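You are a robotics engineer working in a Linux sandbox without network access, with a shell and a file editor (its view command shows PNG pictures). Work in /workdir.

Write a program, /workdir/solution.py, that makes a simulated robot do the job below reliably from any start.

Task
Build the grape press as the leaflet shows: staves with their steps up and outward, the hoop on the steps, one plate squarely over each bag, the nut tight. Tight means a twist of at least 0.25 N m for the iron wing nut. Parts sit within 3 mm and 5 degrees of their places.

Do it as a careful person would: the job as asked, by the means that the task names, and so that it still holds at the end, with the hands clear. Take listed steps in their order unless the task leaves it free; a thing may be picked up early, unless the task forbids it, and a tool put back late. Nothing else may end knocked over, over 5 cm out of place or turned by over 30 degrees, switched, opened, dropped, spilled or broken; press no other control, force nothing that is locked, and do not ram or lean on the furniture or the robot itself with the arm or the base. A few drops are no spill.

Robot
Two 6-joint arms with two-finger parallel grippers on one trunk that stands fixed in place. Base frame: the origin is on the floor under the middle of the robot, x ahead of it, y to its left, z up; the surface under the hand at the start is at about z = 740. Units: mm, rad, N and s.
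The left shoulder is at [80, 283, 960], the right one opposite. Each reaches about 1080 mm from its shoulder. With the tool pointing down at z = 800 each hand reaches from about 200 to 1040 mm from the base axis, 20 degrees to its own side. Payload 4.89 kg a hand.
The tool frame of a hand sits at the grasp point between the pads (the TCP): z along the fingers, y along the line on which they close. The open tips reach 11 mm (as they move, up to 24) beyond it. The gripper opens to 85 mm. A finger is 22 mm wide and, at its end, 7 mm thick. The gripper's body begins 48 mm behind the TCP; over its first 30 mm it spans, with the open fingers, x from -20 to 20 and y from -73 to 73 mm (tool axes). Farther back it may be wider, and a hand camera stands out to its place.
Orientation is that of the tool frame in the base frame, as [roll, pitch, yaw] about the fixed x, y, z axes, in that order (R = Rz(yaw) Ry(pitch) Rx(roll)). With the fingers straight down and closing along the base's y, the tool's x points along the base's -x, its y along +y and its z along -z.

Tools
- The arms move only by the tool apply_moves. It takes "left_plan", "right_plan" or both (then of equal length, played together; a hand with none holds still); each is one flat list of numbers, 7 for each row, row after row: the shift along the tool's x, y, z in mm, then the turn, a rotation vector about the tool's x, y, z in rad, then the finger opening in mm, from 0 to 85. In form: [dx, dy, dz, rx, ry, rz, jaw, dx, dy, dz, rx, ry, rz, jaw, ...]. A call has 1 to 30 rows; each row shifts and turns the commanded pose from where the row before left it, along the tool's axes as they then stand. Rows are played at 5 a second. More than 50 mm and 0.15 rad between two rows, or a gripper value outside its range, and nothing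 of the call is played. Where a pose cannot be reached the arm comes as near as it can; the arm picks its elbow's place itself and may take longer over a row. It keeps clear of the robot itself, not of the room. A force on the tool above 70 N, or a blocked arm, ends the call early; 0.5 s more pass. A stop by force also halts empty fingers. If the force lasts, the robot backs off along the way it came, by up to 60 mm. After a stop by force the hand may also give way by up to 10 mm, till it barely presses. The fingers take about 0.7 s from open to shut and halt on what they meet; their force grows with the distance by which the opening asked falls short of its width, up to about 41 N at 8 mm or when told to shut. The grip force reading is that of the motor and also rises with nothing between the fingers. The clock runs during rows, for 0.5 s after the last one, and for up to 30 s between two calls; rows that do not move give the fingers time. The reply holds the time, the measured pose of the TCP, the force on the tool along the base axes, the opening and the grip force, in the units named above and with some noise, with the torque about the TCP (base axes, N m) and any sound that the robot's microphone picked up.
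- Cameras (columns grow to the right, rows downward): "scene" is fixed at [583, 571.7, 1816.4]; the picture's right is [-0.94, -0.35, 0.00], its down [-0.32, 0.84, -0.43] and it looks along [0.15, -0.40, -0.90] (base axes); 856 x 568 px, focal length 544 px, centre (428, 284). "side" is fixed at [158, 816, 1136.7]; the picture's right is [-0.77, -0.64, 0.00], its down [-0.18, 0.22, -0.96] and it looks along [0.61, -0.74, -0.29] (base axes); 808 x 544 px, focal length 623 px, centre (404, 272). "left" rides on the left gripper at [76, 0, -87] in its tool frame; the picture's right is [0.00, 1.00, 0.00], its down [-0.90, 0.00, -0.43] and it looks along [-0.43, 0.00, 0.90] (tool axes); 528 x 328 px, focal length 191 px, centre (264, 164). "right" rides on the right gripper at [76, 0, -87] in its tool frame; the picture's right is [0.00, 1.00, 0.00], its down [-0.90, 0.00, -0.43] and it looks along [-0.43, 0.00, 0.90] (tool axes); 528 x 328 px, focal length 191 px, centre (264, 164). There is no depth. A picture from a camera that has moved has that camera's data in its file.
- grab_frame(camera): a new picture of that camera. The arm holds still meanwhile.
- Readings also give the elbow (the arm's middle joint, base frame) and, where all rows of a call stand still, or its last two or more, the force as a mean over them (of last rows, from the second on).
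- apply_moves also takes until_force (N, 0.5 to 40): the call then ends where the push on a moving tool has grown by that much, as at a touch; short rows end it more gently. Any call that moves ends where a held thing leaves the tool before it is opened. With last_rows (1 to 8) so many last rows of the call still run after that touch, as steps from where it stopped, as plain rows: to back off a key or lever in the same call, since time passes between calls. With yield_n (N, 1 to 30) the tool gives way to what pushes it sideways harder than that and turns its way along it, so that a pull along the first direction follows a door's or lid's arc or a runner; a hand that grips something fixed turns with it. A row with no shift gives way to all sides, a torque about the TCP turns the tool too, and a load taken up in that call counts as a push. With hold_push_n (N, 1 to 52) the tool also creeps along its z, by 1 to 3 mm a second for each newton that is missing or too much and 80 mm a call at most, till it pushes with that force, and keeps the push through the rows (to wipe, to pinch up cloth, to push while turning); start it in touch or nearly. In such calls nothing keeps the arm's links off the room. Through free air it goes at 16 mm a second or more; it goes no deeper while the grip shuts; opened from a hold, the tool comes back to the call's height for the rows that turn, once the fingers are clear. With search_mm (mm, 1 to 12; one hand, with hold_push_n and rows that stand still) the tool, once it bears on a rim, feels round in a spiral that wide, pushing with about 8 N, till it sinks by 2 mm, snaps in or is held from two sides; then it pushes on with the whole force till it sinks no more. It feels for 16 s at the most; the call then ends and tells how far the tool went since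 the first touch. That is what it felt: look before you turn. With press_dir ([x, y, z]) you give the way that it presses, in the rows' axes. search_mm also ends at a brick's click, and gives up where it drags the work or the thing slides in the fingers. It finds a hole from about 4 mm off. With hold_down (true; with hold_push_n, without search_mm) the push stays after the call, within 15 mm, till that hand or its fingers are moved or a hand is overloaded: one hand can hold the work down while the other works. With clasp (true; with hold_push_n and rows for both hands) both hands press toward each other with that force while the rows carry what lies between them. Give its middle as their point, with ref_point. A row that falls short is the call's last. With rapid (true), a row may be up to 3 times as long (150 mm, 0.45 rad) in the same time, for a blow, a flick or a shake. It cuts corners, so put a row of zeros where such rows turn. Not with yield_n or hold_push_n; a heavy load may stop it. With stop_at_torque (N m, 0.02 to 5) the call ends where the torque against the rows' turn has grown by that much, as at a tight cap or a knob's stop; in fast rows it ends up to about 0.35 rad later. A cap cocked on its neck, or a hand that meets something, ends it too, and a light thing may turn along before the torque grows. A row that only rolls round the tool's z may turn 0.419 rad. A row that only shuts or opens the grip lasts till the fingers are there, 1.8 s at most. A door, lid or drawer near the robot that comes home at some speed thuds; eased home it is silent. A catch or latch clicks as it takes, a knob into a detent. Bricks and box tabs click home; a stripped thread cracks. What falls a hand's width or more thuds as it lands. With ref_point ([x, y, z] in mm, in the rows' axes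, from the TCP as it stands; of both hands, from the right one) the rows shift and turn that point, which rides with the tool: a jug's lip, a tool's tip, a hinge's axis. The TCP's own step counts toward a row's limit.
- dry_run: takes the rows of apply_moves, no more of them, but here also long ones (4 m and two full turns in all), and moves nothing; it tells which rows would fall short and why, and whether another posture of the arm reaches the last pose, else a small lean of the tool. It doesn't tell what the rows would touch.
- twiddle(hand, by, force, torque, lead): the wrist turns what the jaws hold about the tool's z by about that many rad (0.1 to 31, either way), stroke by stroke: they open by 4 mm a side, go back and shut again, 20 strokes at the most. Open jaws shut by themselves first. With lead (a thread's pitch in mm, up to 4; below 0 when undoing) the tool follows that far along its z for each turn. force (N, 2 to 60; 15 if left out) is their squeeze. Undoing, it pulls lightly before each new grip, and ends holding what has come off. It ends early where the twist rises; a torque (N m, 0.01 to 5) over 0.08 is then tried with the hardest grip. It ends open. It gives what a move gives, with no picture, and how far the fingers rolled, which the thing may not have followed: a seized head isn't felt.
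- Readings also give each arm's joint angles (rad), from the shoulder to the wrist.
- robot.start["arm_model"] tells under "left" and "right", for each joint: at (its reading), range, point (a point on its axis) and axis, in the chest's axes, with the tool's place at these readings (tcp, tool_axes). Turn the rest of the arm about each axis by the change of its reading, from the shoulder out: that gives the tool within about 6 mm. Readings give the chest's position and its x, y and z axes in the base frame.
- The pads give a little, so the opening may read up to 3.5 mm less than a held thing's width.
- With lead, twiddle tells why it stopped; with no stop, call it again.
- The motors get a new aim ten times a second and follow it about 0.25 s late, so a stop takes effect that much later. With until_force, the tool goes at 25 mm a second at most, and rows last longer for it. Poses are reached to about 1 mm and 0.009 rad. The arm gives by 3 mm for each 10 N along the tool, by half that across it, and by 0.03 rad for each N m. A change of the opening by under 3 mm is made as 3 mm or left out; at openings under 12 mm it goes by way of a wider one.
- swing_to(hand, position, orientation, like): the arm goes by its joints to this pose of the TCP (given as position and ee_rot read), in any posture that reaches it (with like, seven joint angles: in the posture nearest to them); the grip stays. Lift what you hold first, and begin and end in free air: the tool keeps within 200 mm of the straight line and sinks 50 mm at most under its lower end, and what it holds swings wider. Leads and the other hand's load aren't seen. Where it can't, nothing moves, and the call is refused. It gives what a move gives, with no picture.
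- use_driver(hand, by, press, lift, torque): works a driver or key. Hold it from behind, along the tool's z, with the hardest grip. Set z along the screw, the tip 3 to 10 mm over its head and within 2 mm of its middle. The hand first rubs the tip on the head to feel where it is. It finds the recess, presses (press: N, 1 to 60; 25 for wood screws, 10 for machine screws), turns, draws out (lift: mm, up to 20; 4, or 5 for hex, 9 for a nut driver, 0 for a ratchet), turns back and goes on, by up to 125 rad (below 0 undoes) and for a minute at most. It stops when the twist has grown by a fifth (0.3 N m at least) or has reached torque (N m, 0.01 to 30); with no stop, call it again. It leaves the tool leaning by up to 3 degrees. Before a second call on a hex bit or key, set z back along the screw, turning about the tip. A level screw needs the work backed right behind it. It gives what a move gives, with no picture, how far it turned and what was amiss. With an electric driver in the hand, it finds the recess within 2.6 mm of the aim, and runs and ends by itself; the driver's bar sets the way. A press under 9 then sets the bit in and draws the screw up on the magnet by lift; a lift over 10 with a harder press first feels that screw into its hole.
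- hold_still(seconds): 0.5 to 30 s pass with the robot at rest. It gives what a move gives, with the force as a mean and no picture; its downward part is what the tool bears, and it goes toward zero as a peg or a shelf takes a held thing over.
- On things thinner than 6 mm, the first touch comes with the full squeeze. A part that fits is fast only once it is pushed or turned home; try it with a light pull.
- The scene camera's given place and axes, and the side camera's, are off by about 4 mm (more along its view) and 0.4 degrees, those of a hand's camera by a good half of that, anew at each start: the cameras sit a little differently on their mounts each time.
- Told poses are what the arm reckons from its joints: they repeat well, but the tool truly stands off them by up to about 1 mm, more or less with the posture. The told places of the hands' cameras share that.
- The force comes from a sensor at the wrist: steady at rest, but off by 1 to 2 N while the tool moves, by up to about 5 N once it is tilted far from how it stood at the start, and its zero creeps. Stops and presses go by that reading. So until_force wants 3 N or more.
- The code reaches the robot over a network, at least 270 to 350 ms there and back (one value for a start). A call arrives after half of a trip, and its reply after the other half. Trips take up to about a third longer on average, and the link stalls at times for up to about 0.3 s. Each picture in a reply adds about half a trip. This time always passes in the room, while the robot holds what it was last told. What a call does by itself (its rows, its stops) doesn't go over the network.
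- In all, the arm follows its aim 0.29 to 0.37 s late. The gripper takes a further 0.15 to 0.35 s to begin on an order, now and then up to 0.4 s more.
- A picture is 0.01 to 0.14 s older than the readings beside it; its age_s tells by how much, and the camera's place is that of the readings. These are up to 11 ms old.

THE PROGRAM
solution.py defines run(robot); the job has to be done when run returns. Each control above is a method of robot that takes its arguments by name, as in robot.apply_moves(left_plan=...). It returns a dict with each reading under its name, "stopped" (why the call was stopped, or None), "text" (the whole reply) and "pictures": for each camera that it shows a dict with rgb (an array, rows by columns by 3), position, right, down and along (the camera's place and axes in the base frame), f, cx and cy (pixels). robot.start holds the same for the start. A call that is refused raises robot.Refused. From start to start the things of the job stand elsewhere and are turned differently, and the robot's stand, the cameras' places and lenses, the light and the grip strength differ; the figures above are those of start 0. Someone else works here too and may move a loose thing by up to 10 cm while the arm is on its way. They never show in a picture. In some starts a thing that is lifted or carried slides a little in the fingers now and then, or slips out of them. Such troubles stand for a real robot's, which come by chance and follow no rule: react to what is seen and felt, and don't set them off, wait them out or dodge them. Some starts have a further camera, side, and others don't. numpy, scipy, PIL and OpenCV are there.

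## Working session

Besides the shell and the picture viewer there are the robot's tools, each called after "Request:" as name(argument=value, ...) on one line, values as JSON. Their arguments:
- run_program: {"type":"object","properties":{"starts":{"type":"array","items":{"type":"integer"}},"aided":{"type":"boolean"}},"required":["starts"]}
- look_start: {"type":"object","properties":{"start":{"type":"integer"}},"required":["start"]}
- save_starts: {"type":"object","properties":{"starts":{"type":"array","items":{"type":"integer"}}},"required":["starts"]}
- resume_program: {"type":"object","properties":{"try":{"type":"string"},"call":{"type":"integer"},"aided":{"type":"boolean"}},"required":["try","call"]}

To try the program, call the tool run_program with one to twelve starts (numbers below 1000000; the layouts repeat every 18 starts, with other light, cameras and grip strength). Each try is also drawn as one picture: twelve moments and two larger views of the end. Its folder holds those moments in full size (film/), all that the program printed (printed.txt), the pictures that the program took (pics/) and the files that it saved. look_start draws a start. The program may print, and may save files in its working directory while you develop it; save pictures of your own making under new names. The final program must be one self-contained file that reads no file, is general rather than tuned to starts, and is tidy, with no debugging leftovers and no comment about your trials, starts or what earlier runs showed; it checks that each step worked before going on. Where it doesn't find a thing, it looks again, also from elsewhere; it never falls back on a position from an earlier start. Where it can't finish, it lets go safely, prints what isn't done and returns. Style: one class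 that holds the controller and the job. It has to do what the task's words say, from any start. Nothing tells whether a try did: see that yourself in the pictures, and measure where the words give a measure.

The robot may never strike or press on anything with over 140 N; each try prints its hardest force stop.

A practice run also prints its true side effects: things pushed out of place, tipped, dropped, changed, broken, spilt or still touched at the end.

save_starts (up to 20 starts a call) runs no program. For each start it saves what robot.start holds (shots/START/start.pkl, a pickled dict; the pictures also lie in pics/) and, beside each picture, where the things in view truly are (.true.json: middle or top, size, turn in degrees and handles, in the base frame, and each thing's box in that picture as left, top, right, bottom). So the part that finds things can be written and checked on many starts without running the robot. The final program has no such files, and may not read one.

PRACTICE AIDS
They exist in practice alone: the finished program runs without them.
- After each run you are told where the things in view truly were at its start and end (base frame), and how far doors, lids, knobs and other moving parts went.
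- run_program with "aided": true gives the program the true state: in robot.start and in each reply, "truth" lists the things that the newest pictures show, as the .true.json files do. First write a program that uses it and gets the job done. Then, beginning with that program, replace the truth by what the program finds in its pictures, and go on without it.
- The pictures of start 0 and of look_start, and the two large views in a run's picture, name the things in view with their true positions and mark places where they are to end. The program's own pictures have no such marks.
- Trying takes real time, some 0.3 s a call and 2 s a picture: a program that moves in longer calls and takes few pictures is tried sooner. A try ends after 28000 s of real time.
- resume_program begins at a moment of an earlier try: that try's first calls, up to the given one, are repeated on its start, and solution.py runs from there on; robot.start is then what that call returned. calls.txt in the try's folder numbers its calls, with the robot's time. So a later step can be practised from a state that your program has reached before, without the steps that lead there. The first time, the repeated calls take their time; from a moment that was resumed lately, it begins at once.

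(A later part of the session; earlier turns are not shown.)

View /workdir/runs/002_start1/pics/000_scene.png

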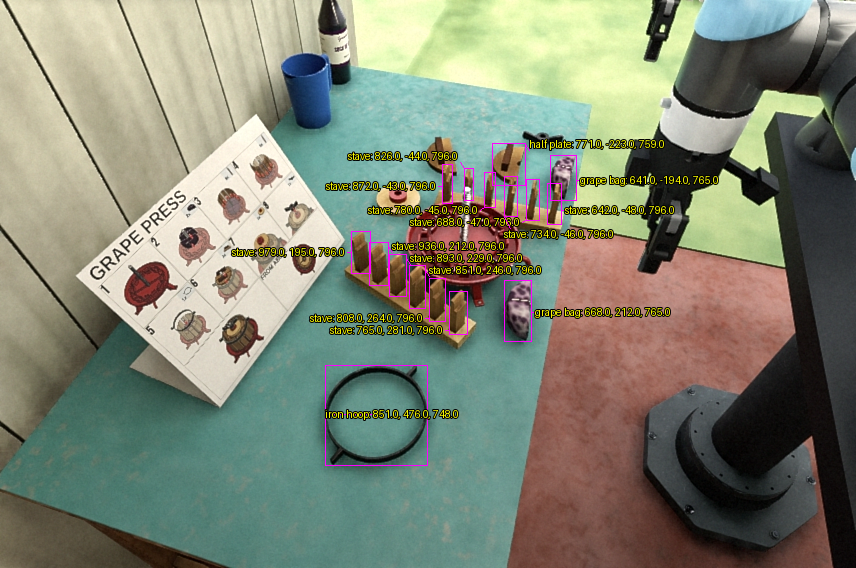

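View /workdir/shots/0/pics/000_scene.png

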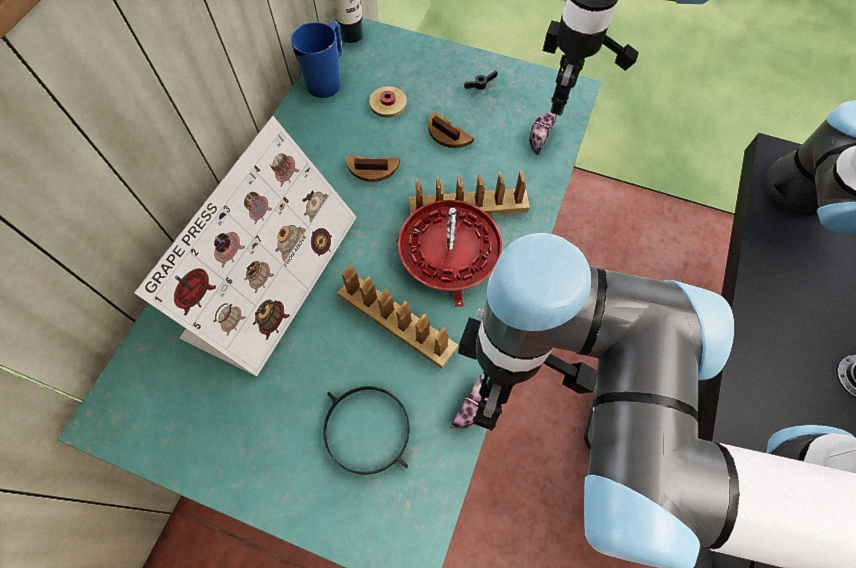

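```bash
cd /workdir; python3 -c "
import json,glob
for s in range(18):
    seen={}
    for f in glob.glob(f'shots/{s}/pics/*.true.json'):
        d=json.load(open(f))
        for t in d['things']:
            seen[(t['name'],tuple(t['centre']))]=t
        ks=[k for k in d if k not in('things','time_s')]
        if ks: print(ks)
    print('start',s)
    st=[t for t in seen.values() if t['name']=='stave']
    print('   staves',[(t['centre'][0],t['centre'][1],t['yaw']) for t in st], set((t['centre'][2],tuple(t['size']),t['tilt']) for t in st))
    for t in seen.values():
        if t['name']!='stave': print('  ',{k:v for k,v in t.items() if k!='box'})
"
python3 - <<'E'
from PIL import Image
import numpy as np
ims=[Image.open(f'/workdir/shots/{s}/pics/000_scene.png') for s in range(18)]
print([i.size for i in ims])
for k in range(3):
    W=Image.new('RGB',(856*2,568*3))
    for j in range(6):
        W.paste(ims[k*6+j],((j%2)*856,(j//2)*568))
    W.save(f'/workdir/pics/ov{k}.png')
E
```

```text
start 0
   staves [(689.0, 220.0, 165.0), (733.0, 208.0, 165.0), (778.0, 196.0, 165.0), (822.0, 183.0, 165.0), (867.0, 171.0, 165.0), (911.0, 159.0, 165.0), (650.0, -191.0, -154.0), (691.0, -170.0, -154.0), (732.0, -150.0, -154.0), (774.0, -129.0, -154.0), (815.0, -109.0, -154.0), (856.0, -88.0, -154.0)] {(796.0, (14.0, 29.0, 100.0), 0)}
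   {'name': 'iron hoop', 'centre': [768.0, 419.0, 748.0], 'size': [212.0, 165.0, 17.0], 'yaw': -21.0, 'tilt': 0, 'foot_top_z': [740.0, 757.0]}
   {'name': 'grape bag', 'centre': [587.0, 307.0, 765.0], 'size': [119.0, 44.0, 50.0], 'yaw': 79.0, 'tilt': 0, 'foot_top_z': [740.0, 790.0]}
   {'name': 'half plate', 'centre': [878.0, -325.0, 759.0], 'size': [133.0, 66.0, 38.0], 'yaw': -21.0, 'tilt': 0, 'foot_top_z': [740.0, 778.0]}
   {'name': 'grape bag', 'centre': [656.0, -400.0, 765.0], 'size': [119.0, 44.0, 50.0], 'yaw': -96.0, 'tilt': 0, 'foot_top_z': [740.0, 790.0]}
start 1
   staves [(765.0, 281.0, 158.0), (808.0, 264.0, 158.0), (851.0, 246.0, 158.0), (893.0, 229.0, 158.0), (936.0, 212.0, 158.0), (979.0, 195.0, 158.0), (642.0, -48.0, -179.0), (688.0, -47.0, -179.0), (734.0, -46.0, -179.0), (780.0, -45.0, -179.0), (826.0, -44.0, -179.0), (872.0, -43.0, -179.0)] {(796.0, (14.0, 29.0, 100.0), 0)}
   {'name': 'iron hoop', 'centre': [851.0, 476.0, 748.0], 'size': [212.0, 165.0, 17.0], 'yaw': -111.0, 'tilt': 0, 'foot_top_z': [740.0, 757.0]}
   {'name': 'grape bag', 'centre': [668.0, 212.0, 765.0], 'size': [119.0, 44.0, 50.0], 'yaw': -82.0, 'tilt': 0, 'foot_top_z': [740.0, 790.0]}
   {'name': 'half plate', 'centre': [771.0, -223.0, 759.0], 'size': [133.0, 66.0, 38.0], 'yaw': -89.0, 'tilt': 0, 'foot_top_z': [740.0, 778.0]}
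   {'name': 'grape bag', 'centre': [641.0, -194.0, 765.0], 'size': [119.0, 44.0, 50.0], 'yaw': -92.0, 'tilt': 0, 'foot_top_z': [740.0, 790.0]}
start 2
   staves [(554.0, 306.0, 177.0), (600.0, 304.0, 177.0), (646.0, 302.0, 177.0), (692.0, 300.0, 177.0), (738.0, 298.0, 177.0), (784.0, 296.0, 177.0), (511.0, -67.0, -174.0), (557.0, -62.0, -174.0), (603.0, -56.0, -174.0), (649.0, -51.0, -174.0), (694.0, -46.0, -174.0), (740.0, -41.0, -174.0)] {(796.0, (14.0, 29.0, 100.0), 0)}
   {'name': 'iron hoop', 'centre': [730.0, 471.0, 748.0], 'size': [212.0, 165.0, 17.0], 'yaw': 93.0, 'tilt': 0, 'foot_top_z': [740.0, 757.0]}
   {'name': 'grape bag', 'centre': [487.0, 131.0, 765.0], 'size': [119.0, 44.0, 50.0], 'yaw': -92.0, 'tilt': 0, 'foot_top_z': [740.0, 790.0]}
   {'name': 'half plate', 'centre': [730.0, -226.0, 759.0], 'size': [133.0, 66.0, 38.0], 'yaw': -102.0, 'tilt': 0, 'foot_top_z': [740.0, 778.0]}
   {'name': 'grape bag', 'centre': [502.0, -236.0, 765.0], 'size': [119.0, 44.0, 50.0], 'yaw': -78.0, 'tilt': 0, 'foot_top_z': [740.0, 790.0]}
start 3
   staves [(595.0, 258.0, 158.0), (637.0, 241.0, 158.0), (680.0, 223.0, 158.0), (722.0, 206.0, 158.0), (765.0, 188.0, 158.0), (807.0, 171.0, 158.0), (559.0, -72.0, -174.0), (605.0, -67.0, -174.0), (650.0, -62.0, -174.0), (696.0, -57.0, -174.0), (742.0, -52.0, -174.0), (788.0, -47.0, -174.0)] {(796.0, (14.0, 29.0, 100.0), 0)}
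   {'name': 'iron hoop', 'centre': [693.0, 446.0, 748.0], 'size': [212.0, 165.0, 17.0], 'yaw': -63.0, 'tilt': 0, 'foot_top_z': [740.0, 757.0]}
   {'name': 'grape bag', 'centre': [508.0, 456.0, 765.0], 'size': [119.0, 44.0, 50.0], 'yaw': -85.0, 'tilt': 0, 'foot_top_z': [740.0, 790.0]}
   {'name': 'half plate', 'centre': [622.0, -262.0, 759.0], 'size': [133.0, 66.0, 38.0], 'yaw': -96.0, 'tilt': 0, 'foot_top_z': [740.0, 778.0]}
   {'name': 'grape bag', 'centre': [499.0, -249.0, 765.0], 'size': [119.0, 44.0, 50.0], 'yaw': -93.0, 'tilt': 0, 'foot_top_z': [740.0, 790.0]}
start 4
   staves [(623.0, 171.0, -180.0), (669.0, 171.0, -180.0), (715.0, 171.0, -180.0), (761.0, 172.0, -180.0), (807.0, 172.0, -180.0), (853.0, 172.0, -180.0), (601.0, -156.0, -177.0), (647.0, -154.0, -177.0), (693.0, -152.0, -177.0), (739.0, -150.0, -177.0), (785.0, -148.0, -177.0), (831.0, -146.0, -177.0)] {(796.0, (14.0, 29.0, 100.0), 0)}
   {'name': 'iron hoop', 'centre': [758.0, 358.0, 748.0], 'size': [212.0, 165.0, 17.0], 'yaw': -67.0, 'tilt': 0, 'foot_top_z': [740.0, 757.0]}
   {'name': 'grape bag', 'centre': [562.0, 364.0, 765.0], 'size': [119.0, 44.0, 50.0], 'yaw': 48.0, 'tilt': 0, 'foot_top_z': [740.0, 790.0]}
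   {'name': 'half plate', 'centre': [665.0, -325.0, 759.0], 'size': [133.0, 66.0, 38.0], 'yaw': -87.0, 'tilt': 0, 'foot_top_z': [740.0, 778.0]}
   {'name': 'grape bag', 'centre': [572.0, -304.0, 765.0], 'size': [119.0, 44.0, 50.0], 'yaw': -85.0, 'tilt': 0, 'foot_top_z': [740.0, 790.0]}
start 5
   staves [(497.0, 153.0, -180.0), (543.0, 153.0, -180.0), (589.0, 153.0, -180.0), (635.0, 153.0, -180.0), (681.0, 154.0, -180.0), (727.0, 154.0, -180.0), (518.0, -167.0, -168.0), (563.0, -158.0, -168.0), (608.0, -148.0, -168.0), (653.0, -138.0, -168.0), (698.0, -128.0, -168.0), (742.0, -118.0, -168.0)] {(796.0, (14.0, 29.0, 100.0), 0)}
   {'name': 'iron hoop', 'centre': [702.0, 343.0, 748.0], 'size': [212.0, 165.0, 17.0], 'yaw': 1.0, 'tilt': 0, 'foot_top_z': [740.0, 757.0]}
   {'name': 'grape bag', 'centre': [840.0, 34.0, 765.0], 'size': [119.0, 44.0, 50.0], 'yaw': 60.0, 'tilt': 0, 'foot_top_z': [740.0, 790.0]}
   {'name': 'half plate', 'centre': [605.0, -316.0, 759.0], 'size': [133.0, 66.0, 38.0], 'yaw': -91.0, 'tilt': 0, 'foot_top_z': [740.0, 778.0]}
   {'name': 'grape bag', 'centre': [522.0, -306.0, 765.0], 'size': [119.0, 44.0, 50.0], 'yaw': -79.0, 'tilt': 0, 'foot_top_z': [740.0, 790.0]}
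start 6
   staves [(608.0, 226.0, 179.0), (654.0, 226.0, 179.0), (700.0, 225.0, 179.0), (746.0, 224.0, 179.0), (792.0, 223.0, 179.0), (838.0, 222.0, 179.0), (576.0, -143.0, 176.0), (622.0, -145.0, 176.0), (668.0, -148.0, 176.0), (714.0, -151.0, 176.0), (760.0, -154.0, 176.0), (805.0, -157.0, 176.0)] {(796.0, (14.0, 29.0, 100.0), 0)}
   {'name': 'iron hoop', 'centre': [712.0, 458.0, 748.0], 'size': [212.0, 165.0, 17.0], 'yaw': -152.0, 'tilt': 0, 'foot_top_z': [740.0, 757.0]}
   {'name': 'grape bag', 'centre': [527.0, 362.0, 765.0], 'size': [119.0, 44.0, 50.0], 'yaw': -75.0, 'tilt': 0, 'foot_top_z': [740.0, 790.0]}
   {'name': 'half plate', 'centre': [565.0, -300.0, 759.0], 'size': [133.0, 66.0, 38.0], 'yaw': 37.0, 'tilt': 0, 'foot_top_z': [740.0, 778.0]}
   {'name': 'grape bag', 'centre': [800.0, -44.0, 765.0], 'size': [119.0, 44.0, 50.0], 'yaw': 144.0, 'tilt': 0, 'foot_top_z': [740.0, 790.0]}
start 7
   staves [(613.0, 229.0, -180.0), (659.0, 229.0, -180.0), (705.0, 229.0, -180.0), (751.0, 229.0, -180.0), (797.0, 229.0, -180.0), (843.0, 229.0, -180.0), (545.0, -102.0, 179.0), (591.0, -103.0, 179.0), (637.0, -103.0, 179.0), (683.0, -104.0, 179.0), (729.0, -104.0, 179.0), (775.0, -105.0, 179.0)] {(796.0, (14.0, 29.0, 100.0), 0)}
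   {'name': 'iron hoop', 'centre': [781.0, 427.0, 748.0], 'size': [212.0, 165.0, 17.0], 'yaw': -67.0, 'tilt': 0, 'foot_top_z': [740.0, 757.0]}
   {'name': 'grape bag', 'centre': [572.0, 354.0, 765.0], 'size': [119.0, 44.0, 50.0], 'yaw': 122.0, 'tilt': 0, 'foot_top_z': [740.0, 790.0]}
   {'name': 'half plate', 'centre': [728.0, -227.0, 759.0], 'size': [133.0, 66.0, 38.0], 'yaw': 107.0, 'tilt': 0, 'foot_top_z': [740.0, 778.0]}
   {'name': 'grape bag', 'centre': [599.0, -405.0, 765.0], 'size': [119.0, 44.0, 50.0], 'yaw': 81.0, 'tilt': 0, 'foot_top_z': [740.0, 790.0]}
start 8
   staves [(549.0, 194.0, -178.0), (595.0, 196.0, -178.0), (641.0, 198.0, -178.0), (687.0, 199.0, -178.0), (733.0, 201.0, -178.0), (779.0, 203.0, -178.0), (554.0, -161.0, 174.0), (600.0, -166.0, 174.0), (645.0, -171.0, 174.0), (691.0, -176.0, 174.0), (737.0, -181.0, 174.0), (783.0, -187.0, 174.0)] {(796.0, (14.0, 29.0, 100.0), 0)}
   {'name': 'iron hoop', 'centre': [796.0, 397.0, 748.0], 'size': [212.0, 165.0, 17.0], 'yaw': -124.0, 'tilt': 0, 'foot_top_z': [740.0, 757.0]}
   {'name': 'grape bag', 'centre': [579.0, 427.0, 765.0], 'size': [119.0, 44.0, 50.0], 'yaw': 72.0, 'tilt': 0, 'foot_top_z': [740.0, 790.0]}
   {'name': 'half plate', 'centre': [619.0, -303.0, 759.0], 'size': [133.0, 66.0, 38.0], 'yaw': -83.0, 'tilt': 0, 'foot_top_z': [740.0, 778.0]}
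   {'name': 'grape bag', 'centre': [650.0, -436.0, 765.0], 'size': [119.0, 44.0, 50.0], 'yaw': -2.0, 'tilt': 0, 'foot_top_z': [740.0, 790.0]}
start 9
   staves [(610.0, 124.0, -174.0), (655.0, 129.0, -174.0), (701.0, 133.0, -174.0), (747.0, 138.0, -174.0), (793.0, 143.0, -174.0), (838.0, 148.0, -174.0), (546.0, -248.0, -178.0), (592.0, -246.0, -178.0), (638.0, -245.0, -178.0), (684.0, -243.0, -178.0), (730.0, -242.0, -178.0), (776.0, -240.0, -178.0)] {(796.0, (14.0, 29.0, 100.0), 0)}
   {'name': 'iron hoop', 'centre': [806.0, 309.0, 748.0], 'size': [212.0, 165.0, 17.0], 'yaw': -162.0, 'tilt': 0, 'foot_top_z': [740.0, 757.0]}
   {'name': 'grape bag', 'centre': [593.0, 259.0, 765.0], 'size': [119.0, 44.0, 50.0], 'yaw': 32.0, 'tilt': 0, 'foot_top_z': [740.0, 790.0]}
   {'name': 'half plate', 'centre': [663.0, -399.0, 759.0], 'size': [133.0, 66.0, 38.0], 'yaw': -108.0, 'tilt': 0, 'foot_top_z': [740.0, 778.0]}
   {'name': 'grape bag', 'centre': [562.0, -378.0, 765.0], 'size': [119.0, 44.0, 50.0], 'yaw': -87.0, 'tilt': 0, 'foot_top_z': [740.0, 790.0]}
start 10
   staves [(499.0, 175.0, -167.0), (544.0, 186.0, -167.0), (589.0, 196.0, -167.0), (633.0, 207.0, -167.0), (678.0, 218.0, -167.0), (723.0, 228.0, -167.0), (556.0, -112.0, -168.0), (601.0, -102.0, -168.0), (646.0, -93.0, -168.0), (691.0, -84.0, -168.0), (736.0, -75.0, -168.0), (781.0, -65.0, -168.0)] {(796.0, (14.0, 29.0, 100.0), 0)}
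   {'name': 'iron hoop', 'centre': [718.0, 398.0, 748.0], 'size': [212.0, 165.0, 17.0], 'yaw': -174.0, 'tilt': 0, 'foot_top_z': [740.0, 757.0]}
   {'name': 'grape bag', 'centre': [524.0, 365.0, 765.0], 'size': [119.0, 44.0, 50.0], 'yaw': 72.0, 'tilt': 0, 'foot_top_z': [740.0, 790.0]}
   {'name': 'half plate', 'centre': [662.0, -311.0, 759.0], 'size': [133.0, 66.0, 38.0], 'yaw': 84.0, 'tilt': 0, 'foot_top_z': [740.0, 778.0]}
   {'name': 'grape bag', 'centre': [548.0, -237.0, 765.0], 'size': [119.0, 44.0, 50.0], 'yaw': -113.0, 'tilt': 0, 'foot_top_z': [740.0, 790.0]}
start 11
   staves [(670.0, 111.0, 179.0), (716.0, 111.0, 179.0), (762.0, 110.0, 179.0), (808.0, 109.0, 179.0), (854.0, 108.0, 179.0), (900.0, 107.0, 179.0), (694.0, -252.0, -177.0), (739.0, -249.0, -177.0), (785.0, -247.0, -177.0), (831.0, -244.0, -177.0), (877.0, -242.0, -177.0), (923.0, -239.0, -177.0)] {(796.0, (14.0, 29.0, 100.0), 0)}
   {'name': 'iron hoop', 'centre': [814.0, 320.0, 748.0], 'size': [212.0, 165.0, 17.0], 'yaw': -92.0, 'tilt': 0, 'foot_top_z': [740.0, 757.0]}
   {'name': 'grape bag', 'centre': [671.0, 274.0, 765.0], 'size': [119.0, 44.0, 50.0], 'yaw': -88.0, 'tilt': 0, 'foot_top_z': [740.0, 790.0]}
   {'name': 'half plate', 'centre': [1026.0, -440.0, 759.0], 'size': [133.0, 66.0, 38.0], 'yaw': -97.0, 'tilt': 0, 'foot_top_z': [740.0, 778.0]}
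   {'name': 'grape bag', 'centre': [686.0, -391.0, 765.0], 'size': [119.0, 44.0, 50.0], 'yaw': -61.0, 'tilt': 0, 'foot_top_z': [740.0, 790.0]}
start 12
   staves [(586.0, 172.0, 167.0), (631.0, 161.0, 167.0), (676.0, 151.0, 167.0), (720.0, 140.0, 167.0), (765.0, 129.0, 167.0), (810.0, 119.0, 167.0), (543.0, -157.0, 176.0), (589.0, -160.0, 176.0), (635.0, -163.0, 176.0), (681.0, -166.0, 176.0), (726.0, -169.0, 176.0), (772.0, -172.0, 176.0)] {(796.0, (14.0, 29.0, 100.0), 0)}
   {'name': 'iron hoop', 'centre': [747.0, 466.0, 748.0], 'size': [212.0, 165.0, 17.0], 'yaw': -180.0, 'tilt': 0, 'foot_top_z': [740.0, 757.0]}
   {'name': 'grape bag', 'centre': [655.0, 284.0, 765.0], 'size': [119.0, 44.0, 50.0], 'yaw': -7.0, 'tilt': 0, 'foot_top_z': [740.0, 790.0]}
   {'name': 'half plate', 'centre': [653.0, -316.0, 759.0], 'size': [133.0, 66.0, 38.0], 'yaw': -86.0, 'tilt': 0, 'foot_top_z': [740.0, 778.0]}
   {'name': 'grape bag', 'centre': [635.0, -496.0, 765.0], 'size': [119.0, 44.0, 50.0], 'yaw': 7.0, 'tilt': 0, 'foot_top_z': [740.0, 790.0]}
start 13
   staves [(524.0, 225.0, 166.0), (569.0, 214.0, 166.0), (614.0, 203.0, 166.0), (658.0, 192.0, 166.0), (703.0, 181.0, 166.0), (748.0, 171.0, 166.0), (510.0, -108.0, -175.0), (555.0, -104.0, -175.0), (601.0, -100.0, -175.0), (647.0, -96.0, -175.0), (693.0, -92.0, -175.0), (739.0, -88.0, -175.0)] {(796.0, (14.0, 29.0, 100.0), 0)}
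   {'name': 'iron hoop', 'centre': [662.0, 411.0, 748.0], 'size': [212.0, 165.0, 17.0], 'yaw': 109.0, 'tilt': 0, 'foot_top_z': [740.0, 757.0]}
   {'name': 'grape bag', 'centre': [495.0, 355.0, 765.0], 'size': [119.0, 44.0, 50.0], 'yaw': 89.0, 'tilt': 0, 'foot_top_z': [740.0, 790.0]}
   {'name': 'half plate', 'centre': [615.0, -268.0, 759.0], 'size': [133.0, 66.0, 38.0], 'yaw': -89.0, 'tilt': 0, 'foot_top_z': [740.0, 778.0]}
   {'name': 'grape bag', 'centre': [519.0, -335.0, 765.0], 'size': [119.0, 44.0, 50.0], 'yaw': -106.0, 'tilt': 0, 'foot_top_z': [740.0, 790.0]}
start 14
   staves [(591.0, 260.0, 167.0), (636.0, 249.0, 167.0), (681.0, 239.0, 167.0), (726.0, 228.0, 167.0), (770.0, 217.0, 167.0), (815.0, 207.0, 167.0), (550.0, -87.0, -174.0), (596.0, -83.0, -174.0), (642.0, -78.0, -174.0), (687.0, -73.0, -174.0), (733.0, -68.0, -174.0), (779.0, -63.0, -174.0)] {(796.0, (14.0, 29.0, 100.0), 0)}
   {'name': 'iron hoop', 'centre': [788.0, 430.0, 748.0], 'size': [212.0, 165.0, 17.0], 'yaw': -94.0, 'tilt': 0, 'foot_top_z': [740.0, 757.0]}
   {'name': 'grape bag', 'centre': [603.0, 496.0, 765.0], 'size': [119.0, 44.0, 50.0], 'yaw': 89.0, 'tilt': 0, 'foot_top_z': [740.0, 790.0]}
   {'name': 'half plate', 'centre': [694.0, -209.0, 759.0], 'size': [133.0, 66.0, 38.0], 'yaw': -107.0, 'tilt': 0, 'foot_top_z': [740.0, 778.0]}
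   {'name': 'grape bag', 'centre': [587.0, -238.0, 765.0], 'size': [119.0, 44.0, 50.0], 'yaw': 76.0, 'tilt': 0, 'foot_top_z': [740.0, 790.0]}
start 15
   staves [(667.0, 285.0, 161.0), (711.0, 270.0, 161.0), (754.0, 254.0, 161.0), (798.0, 239.0, 161.0), (841.0, 224.0, 161.0), (884.0, 208.0, 161.0), (568.0, -74.0, 164.0), (612.0, -87.0, 164.0), (657.0, -99.0, 164.0), (701.0, -112.0, 164.0), (745.0, -124.0, 164.0), (789.0, -137.0, 164.0)] {(796.0, (14.0, 29.0, 100.0), 0)}
   {'name': 'iron hoop', 'centre': [754.0, 518.0, 748.0], 'size': [212.0, 165.0, 17.0], 'yaw': 165.0, 'tilt': 0, 'foot_top_z': [740.0, 757.0]}
   {'name': 'grape bag', 'centre': [554.0, 417.0, 765.0], 'size': [119.0, 44.0, 50.0], 'yaw': -99.0, 'tilt': 0, 'foot_top_z': [740.0, 790.0]}
   {'name': 'half plate', 'centre': [751.0, -471.0, 759.0], 'size': [133.0, 66.0, 38.0], 'yaw': -180.0, 'tilt': 0, 'foot_top_z': [740.0, 778.0]}
   {'name': 'grape bag', 'centre': [593.0, -276.0, 765.0], 'size': [119.0, 44.0, 50.0], 'yaw': 118.0, 'tilt': 0, 'foot_top_z': [740.0, 790.0]}
start 16
   staves [(575.0, 169.0, -180.0), (621.0, 170.0, -180.0), (667.0, 170.0, -180.0), (713.0, 170.0, -180.0), (759.0, 170.0, -180.0), (805.0, 170.0, -180.0), (540.0, -161.0, -168.0), (585.0, -152.0, -168.0), (630.0, -143.0, -168.0), (675.0, -133.0, -168.0), (720.0, -124.0, -168.0), (765.0, -114.0, -168.0)] {(796.0, (14.0, 29.0, 100.0), 0)}
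   {'name': 'iron hoop', 'centre': [703.0, 444.0, 748.0], 'size': [212.0, 165.0, 17.0], 'yaw': 152.0, 'tilt': 0, 'foot_top_z': [740.0, 757.0]}
   {'name': 'grape bag', 'centre': [505.0, 251.0, 765.0], 'size': [119.0, 44.0, 50.0], 'yaw': -82.0, 'tilt': 0, 'foot_top_z': [740.0, 790.0]}
   {'name': 'half plate', 'centre': [537.0, -284.0, 759.0], 'size': [133.0, 66.0, 38.0], 'yaw': -88.0, 'tilt': 0, 'foot_top_z': [740.0, 778.0]}
   {'name': 'grape bag', 'centre': [505.0, -447.0, 765.0], 'size': [119.0, 44.0, 50.0], 'yaw': -72.0, 'tilt': 0, 'foot_top_z': [740.0, 790.0]}
start 17
   staves [(551.0, 227.0, 180.0), (597.0, 226.0, 180.0), (643.0, 226.0, 180.0), (689.0, 226.0, 180.0), (735.0, 225.0, 180.0), (781.0, 225.0, 180.0), (568.0, -118.0, 175.0), (614.0, -122.0, 175.0), (660.0, -126.0, 175.0), (706.0, -131.0, 175.0), (752.0, -135.0, 175.0), (797.0, -139.0, 175.0)] {(796.0, (14.0, 29.0, 100.0), 0)}
   {'name': 'iron hoop', 'centre': [727.0, 418.0, 748.0], 'size': [212.0, 165.0, 17.0], 'yaw': -11.0, 'tilt': 0, 'foot_top_z': [740.0, 757.0]}
   {'name': 'grape bag', 'centre': [539.0, 432.0, 765.0], 'size': [119.0, 44.0, 50.0], 'yaw': 62.0, 'tilt': 0, 'foot_top_z': [740.0, 790.0]}
   {'name': 'half plate', 'centre': [701.0, -263.0, 759.0], 'size': [133.0, 66.0, 38.0], 'yaw': -94.0, 'tilt': 0, 'foot_top_z': [740.0, 778.0]}
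   {'name': 'grape bag', 'centre': [541.0, -254.0, 765.0], 'size': [119.0, 44.0, 50.0], 'yaw': -91.0, 'tilt': 0, 'foot_top_z': [740.0, 790.0]}
[(856, 568), (856, 568), (856, 568), (856, 568), (856, 568), (856, 568), (856, 568), (856, 568), (856, 568), (856, 568), (856, 568), (856, 568), (856, 568), (856, 568), (856, 568), (856, 568), (856, 568), (856, 568)]
```

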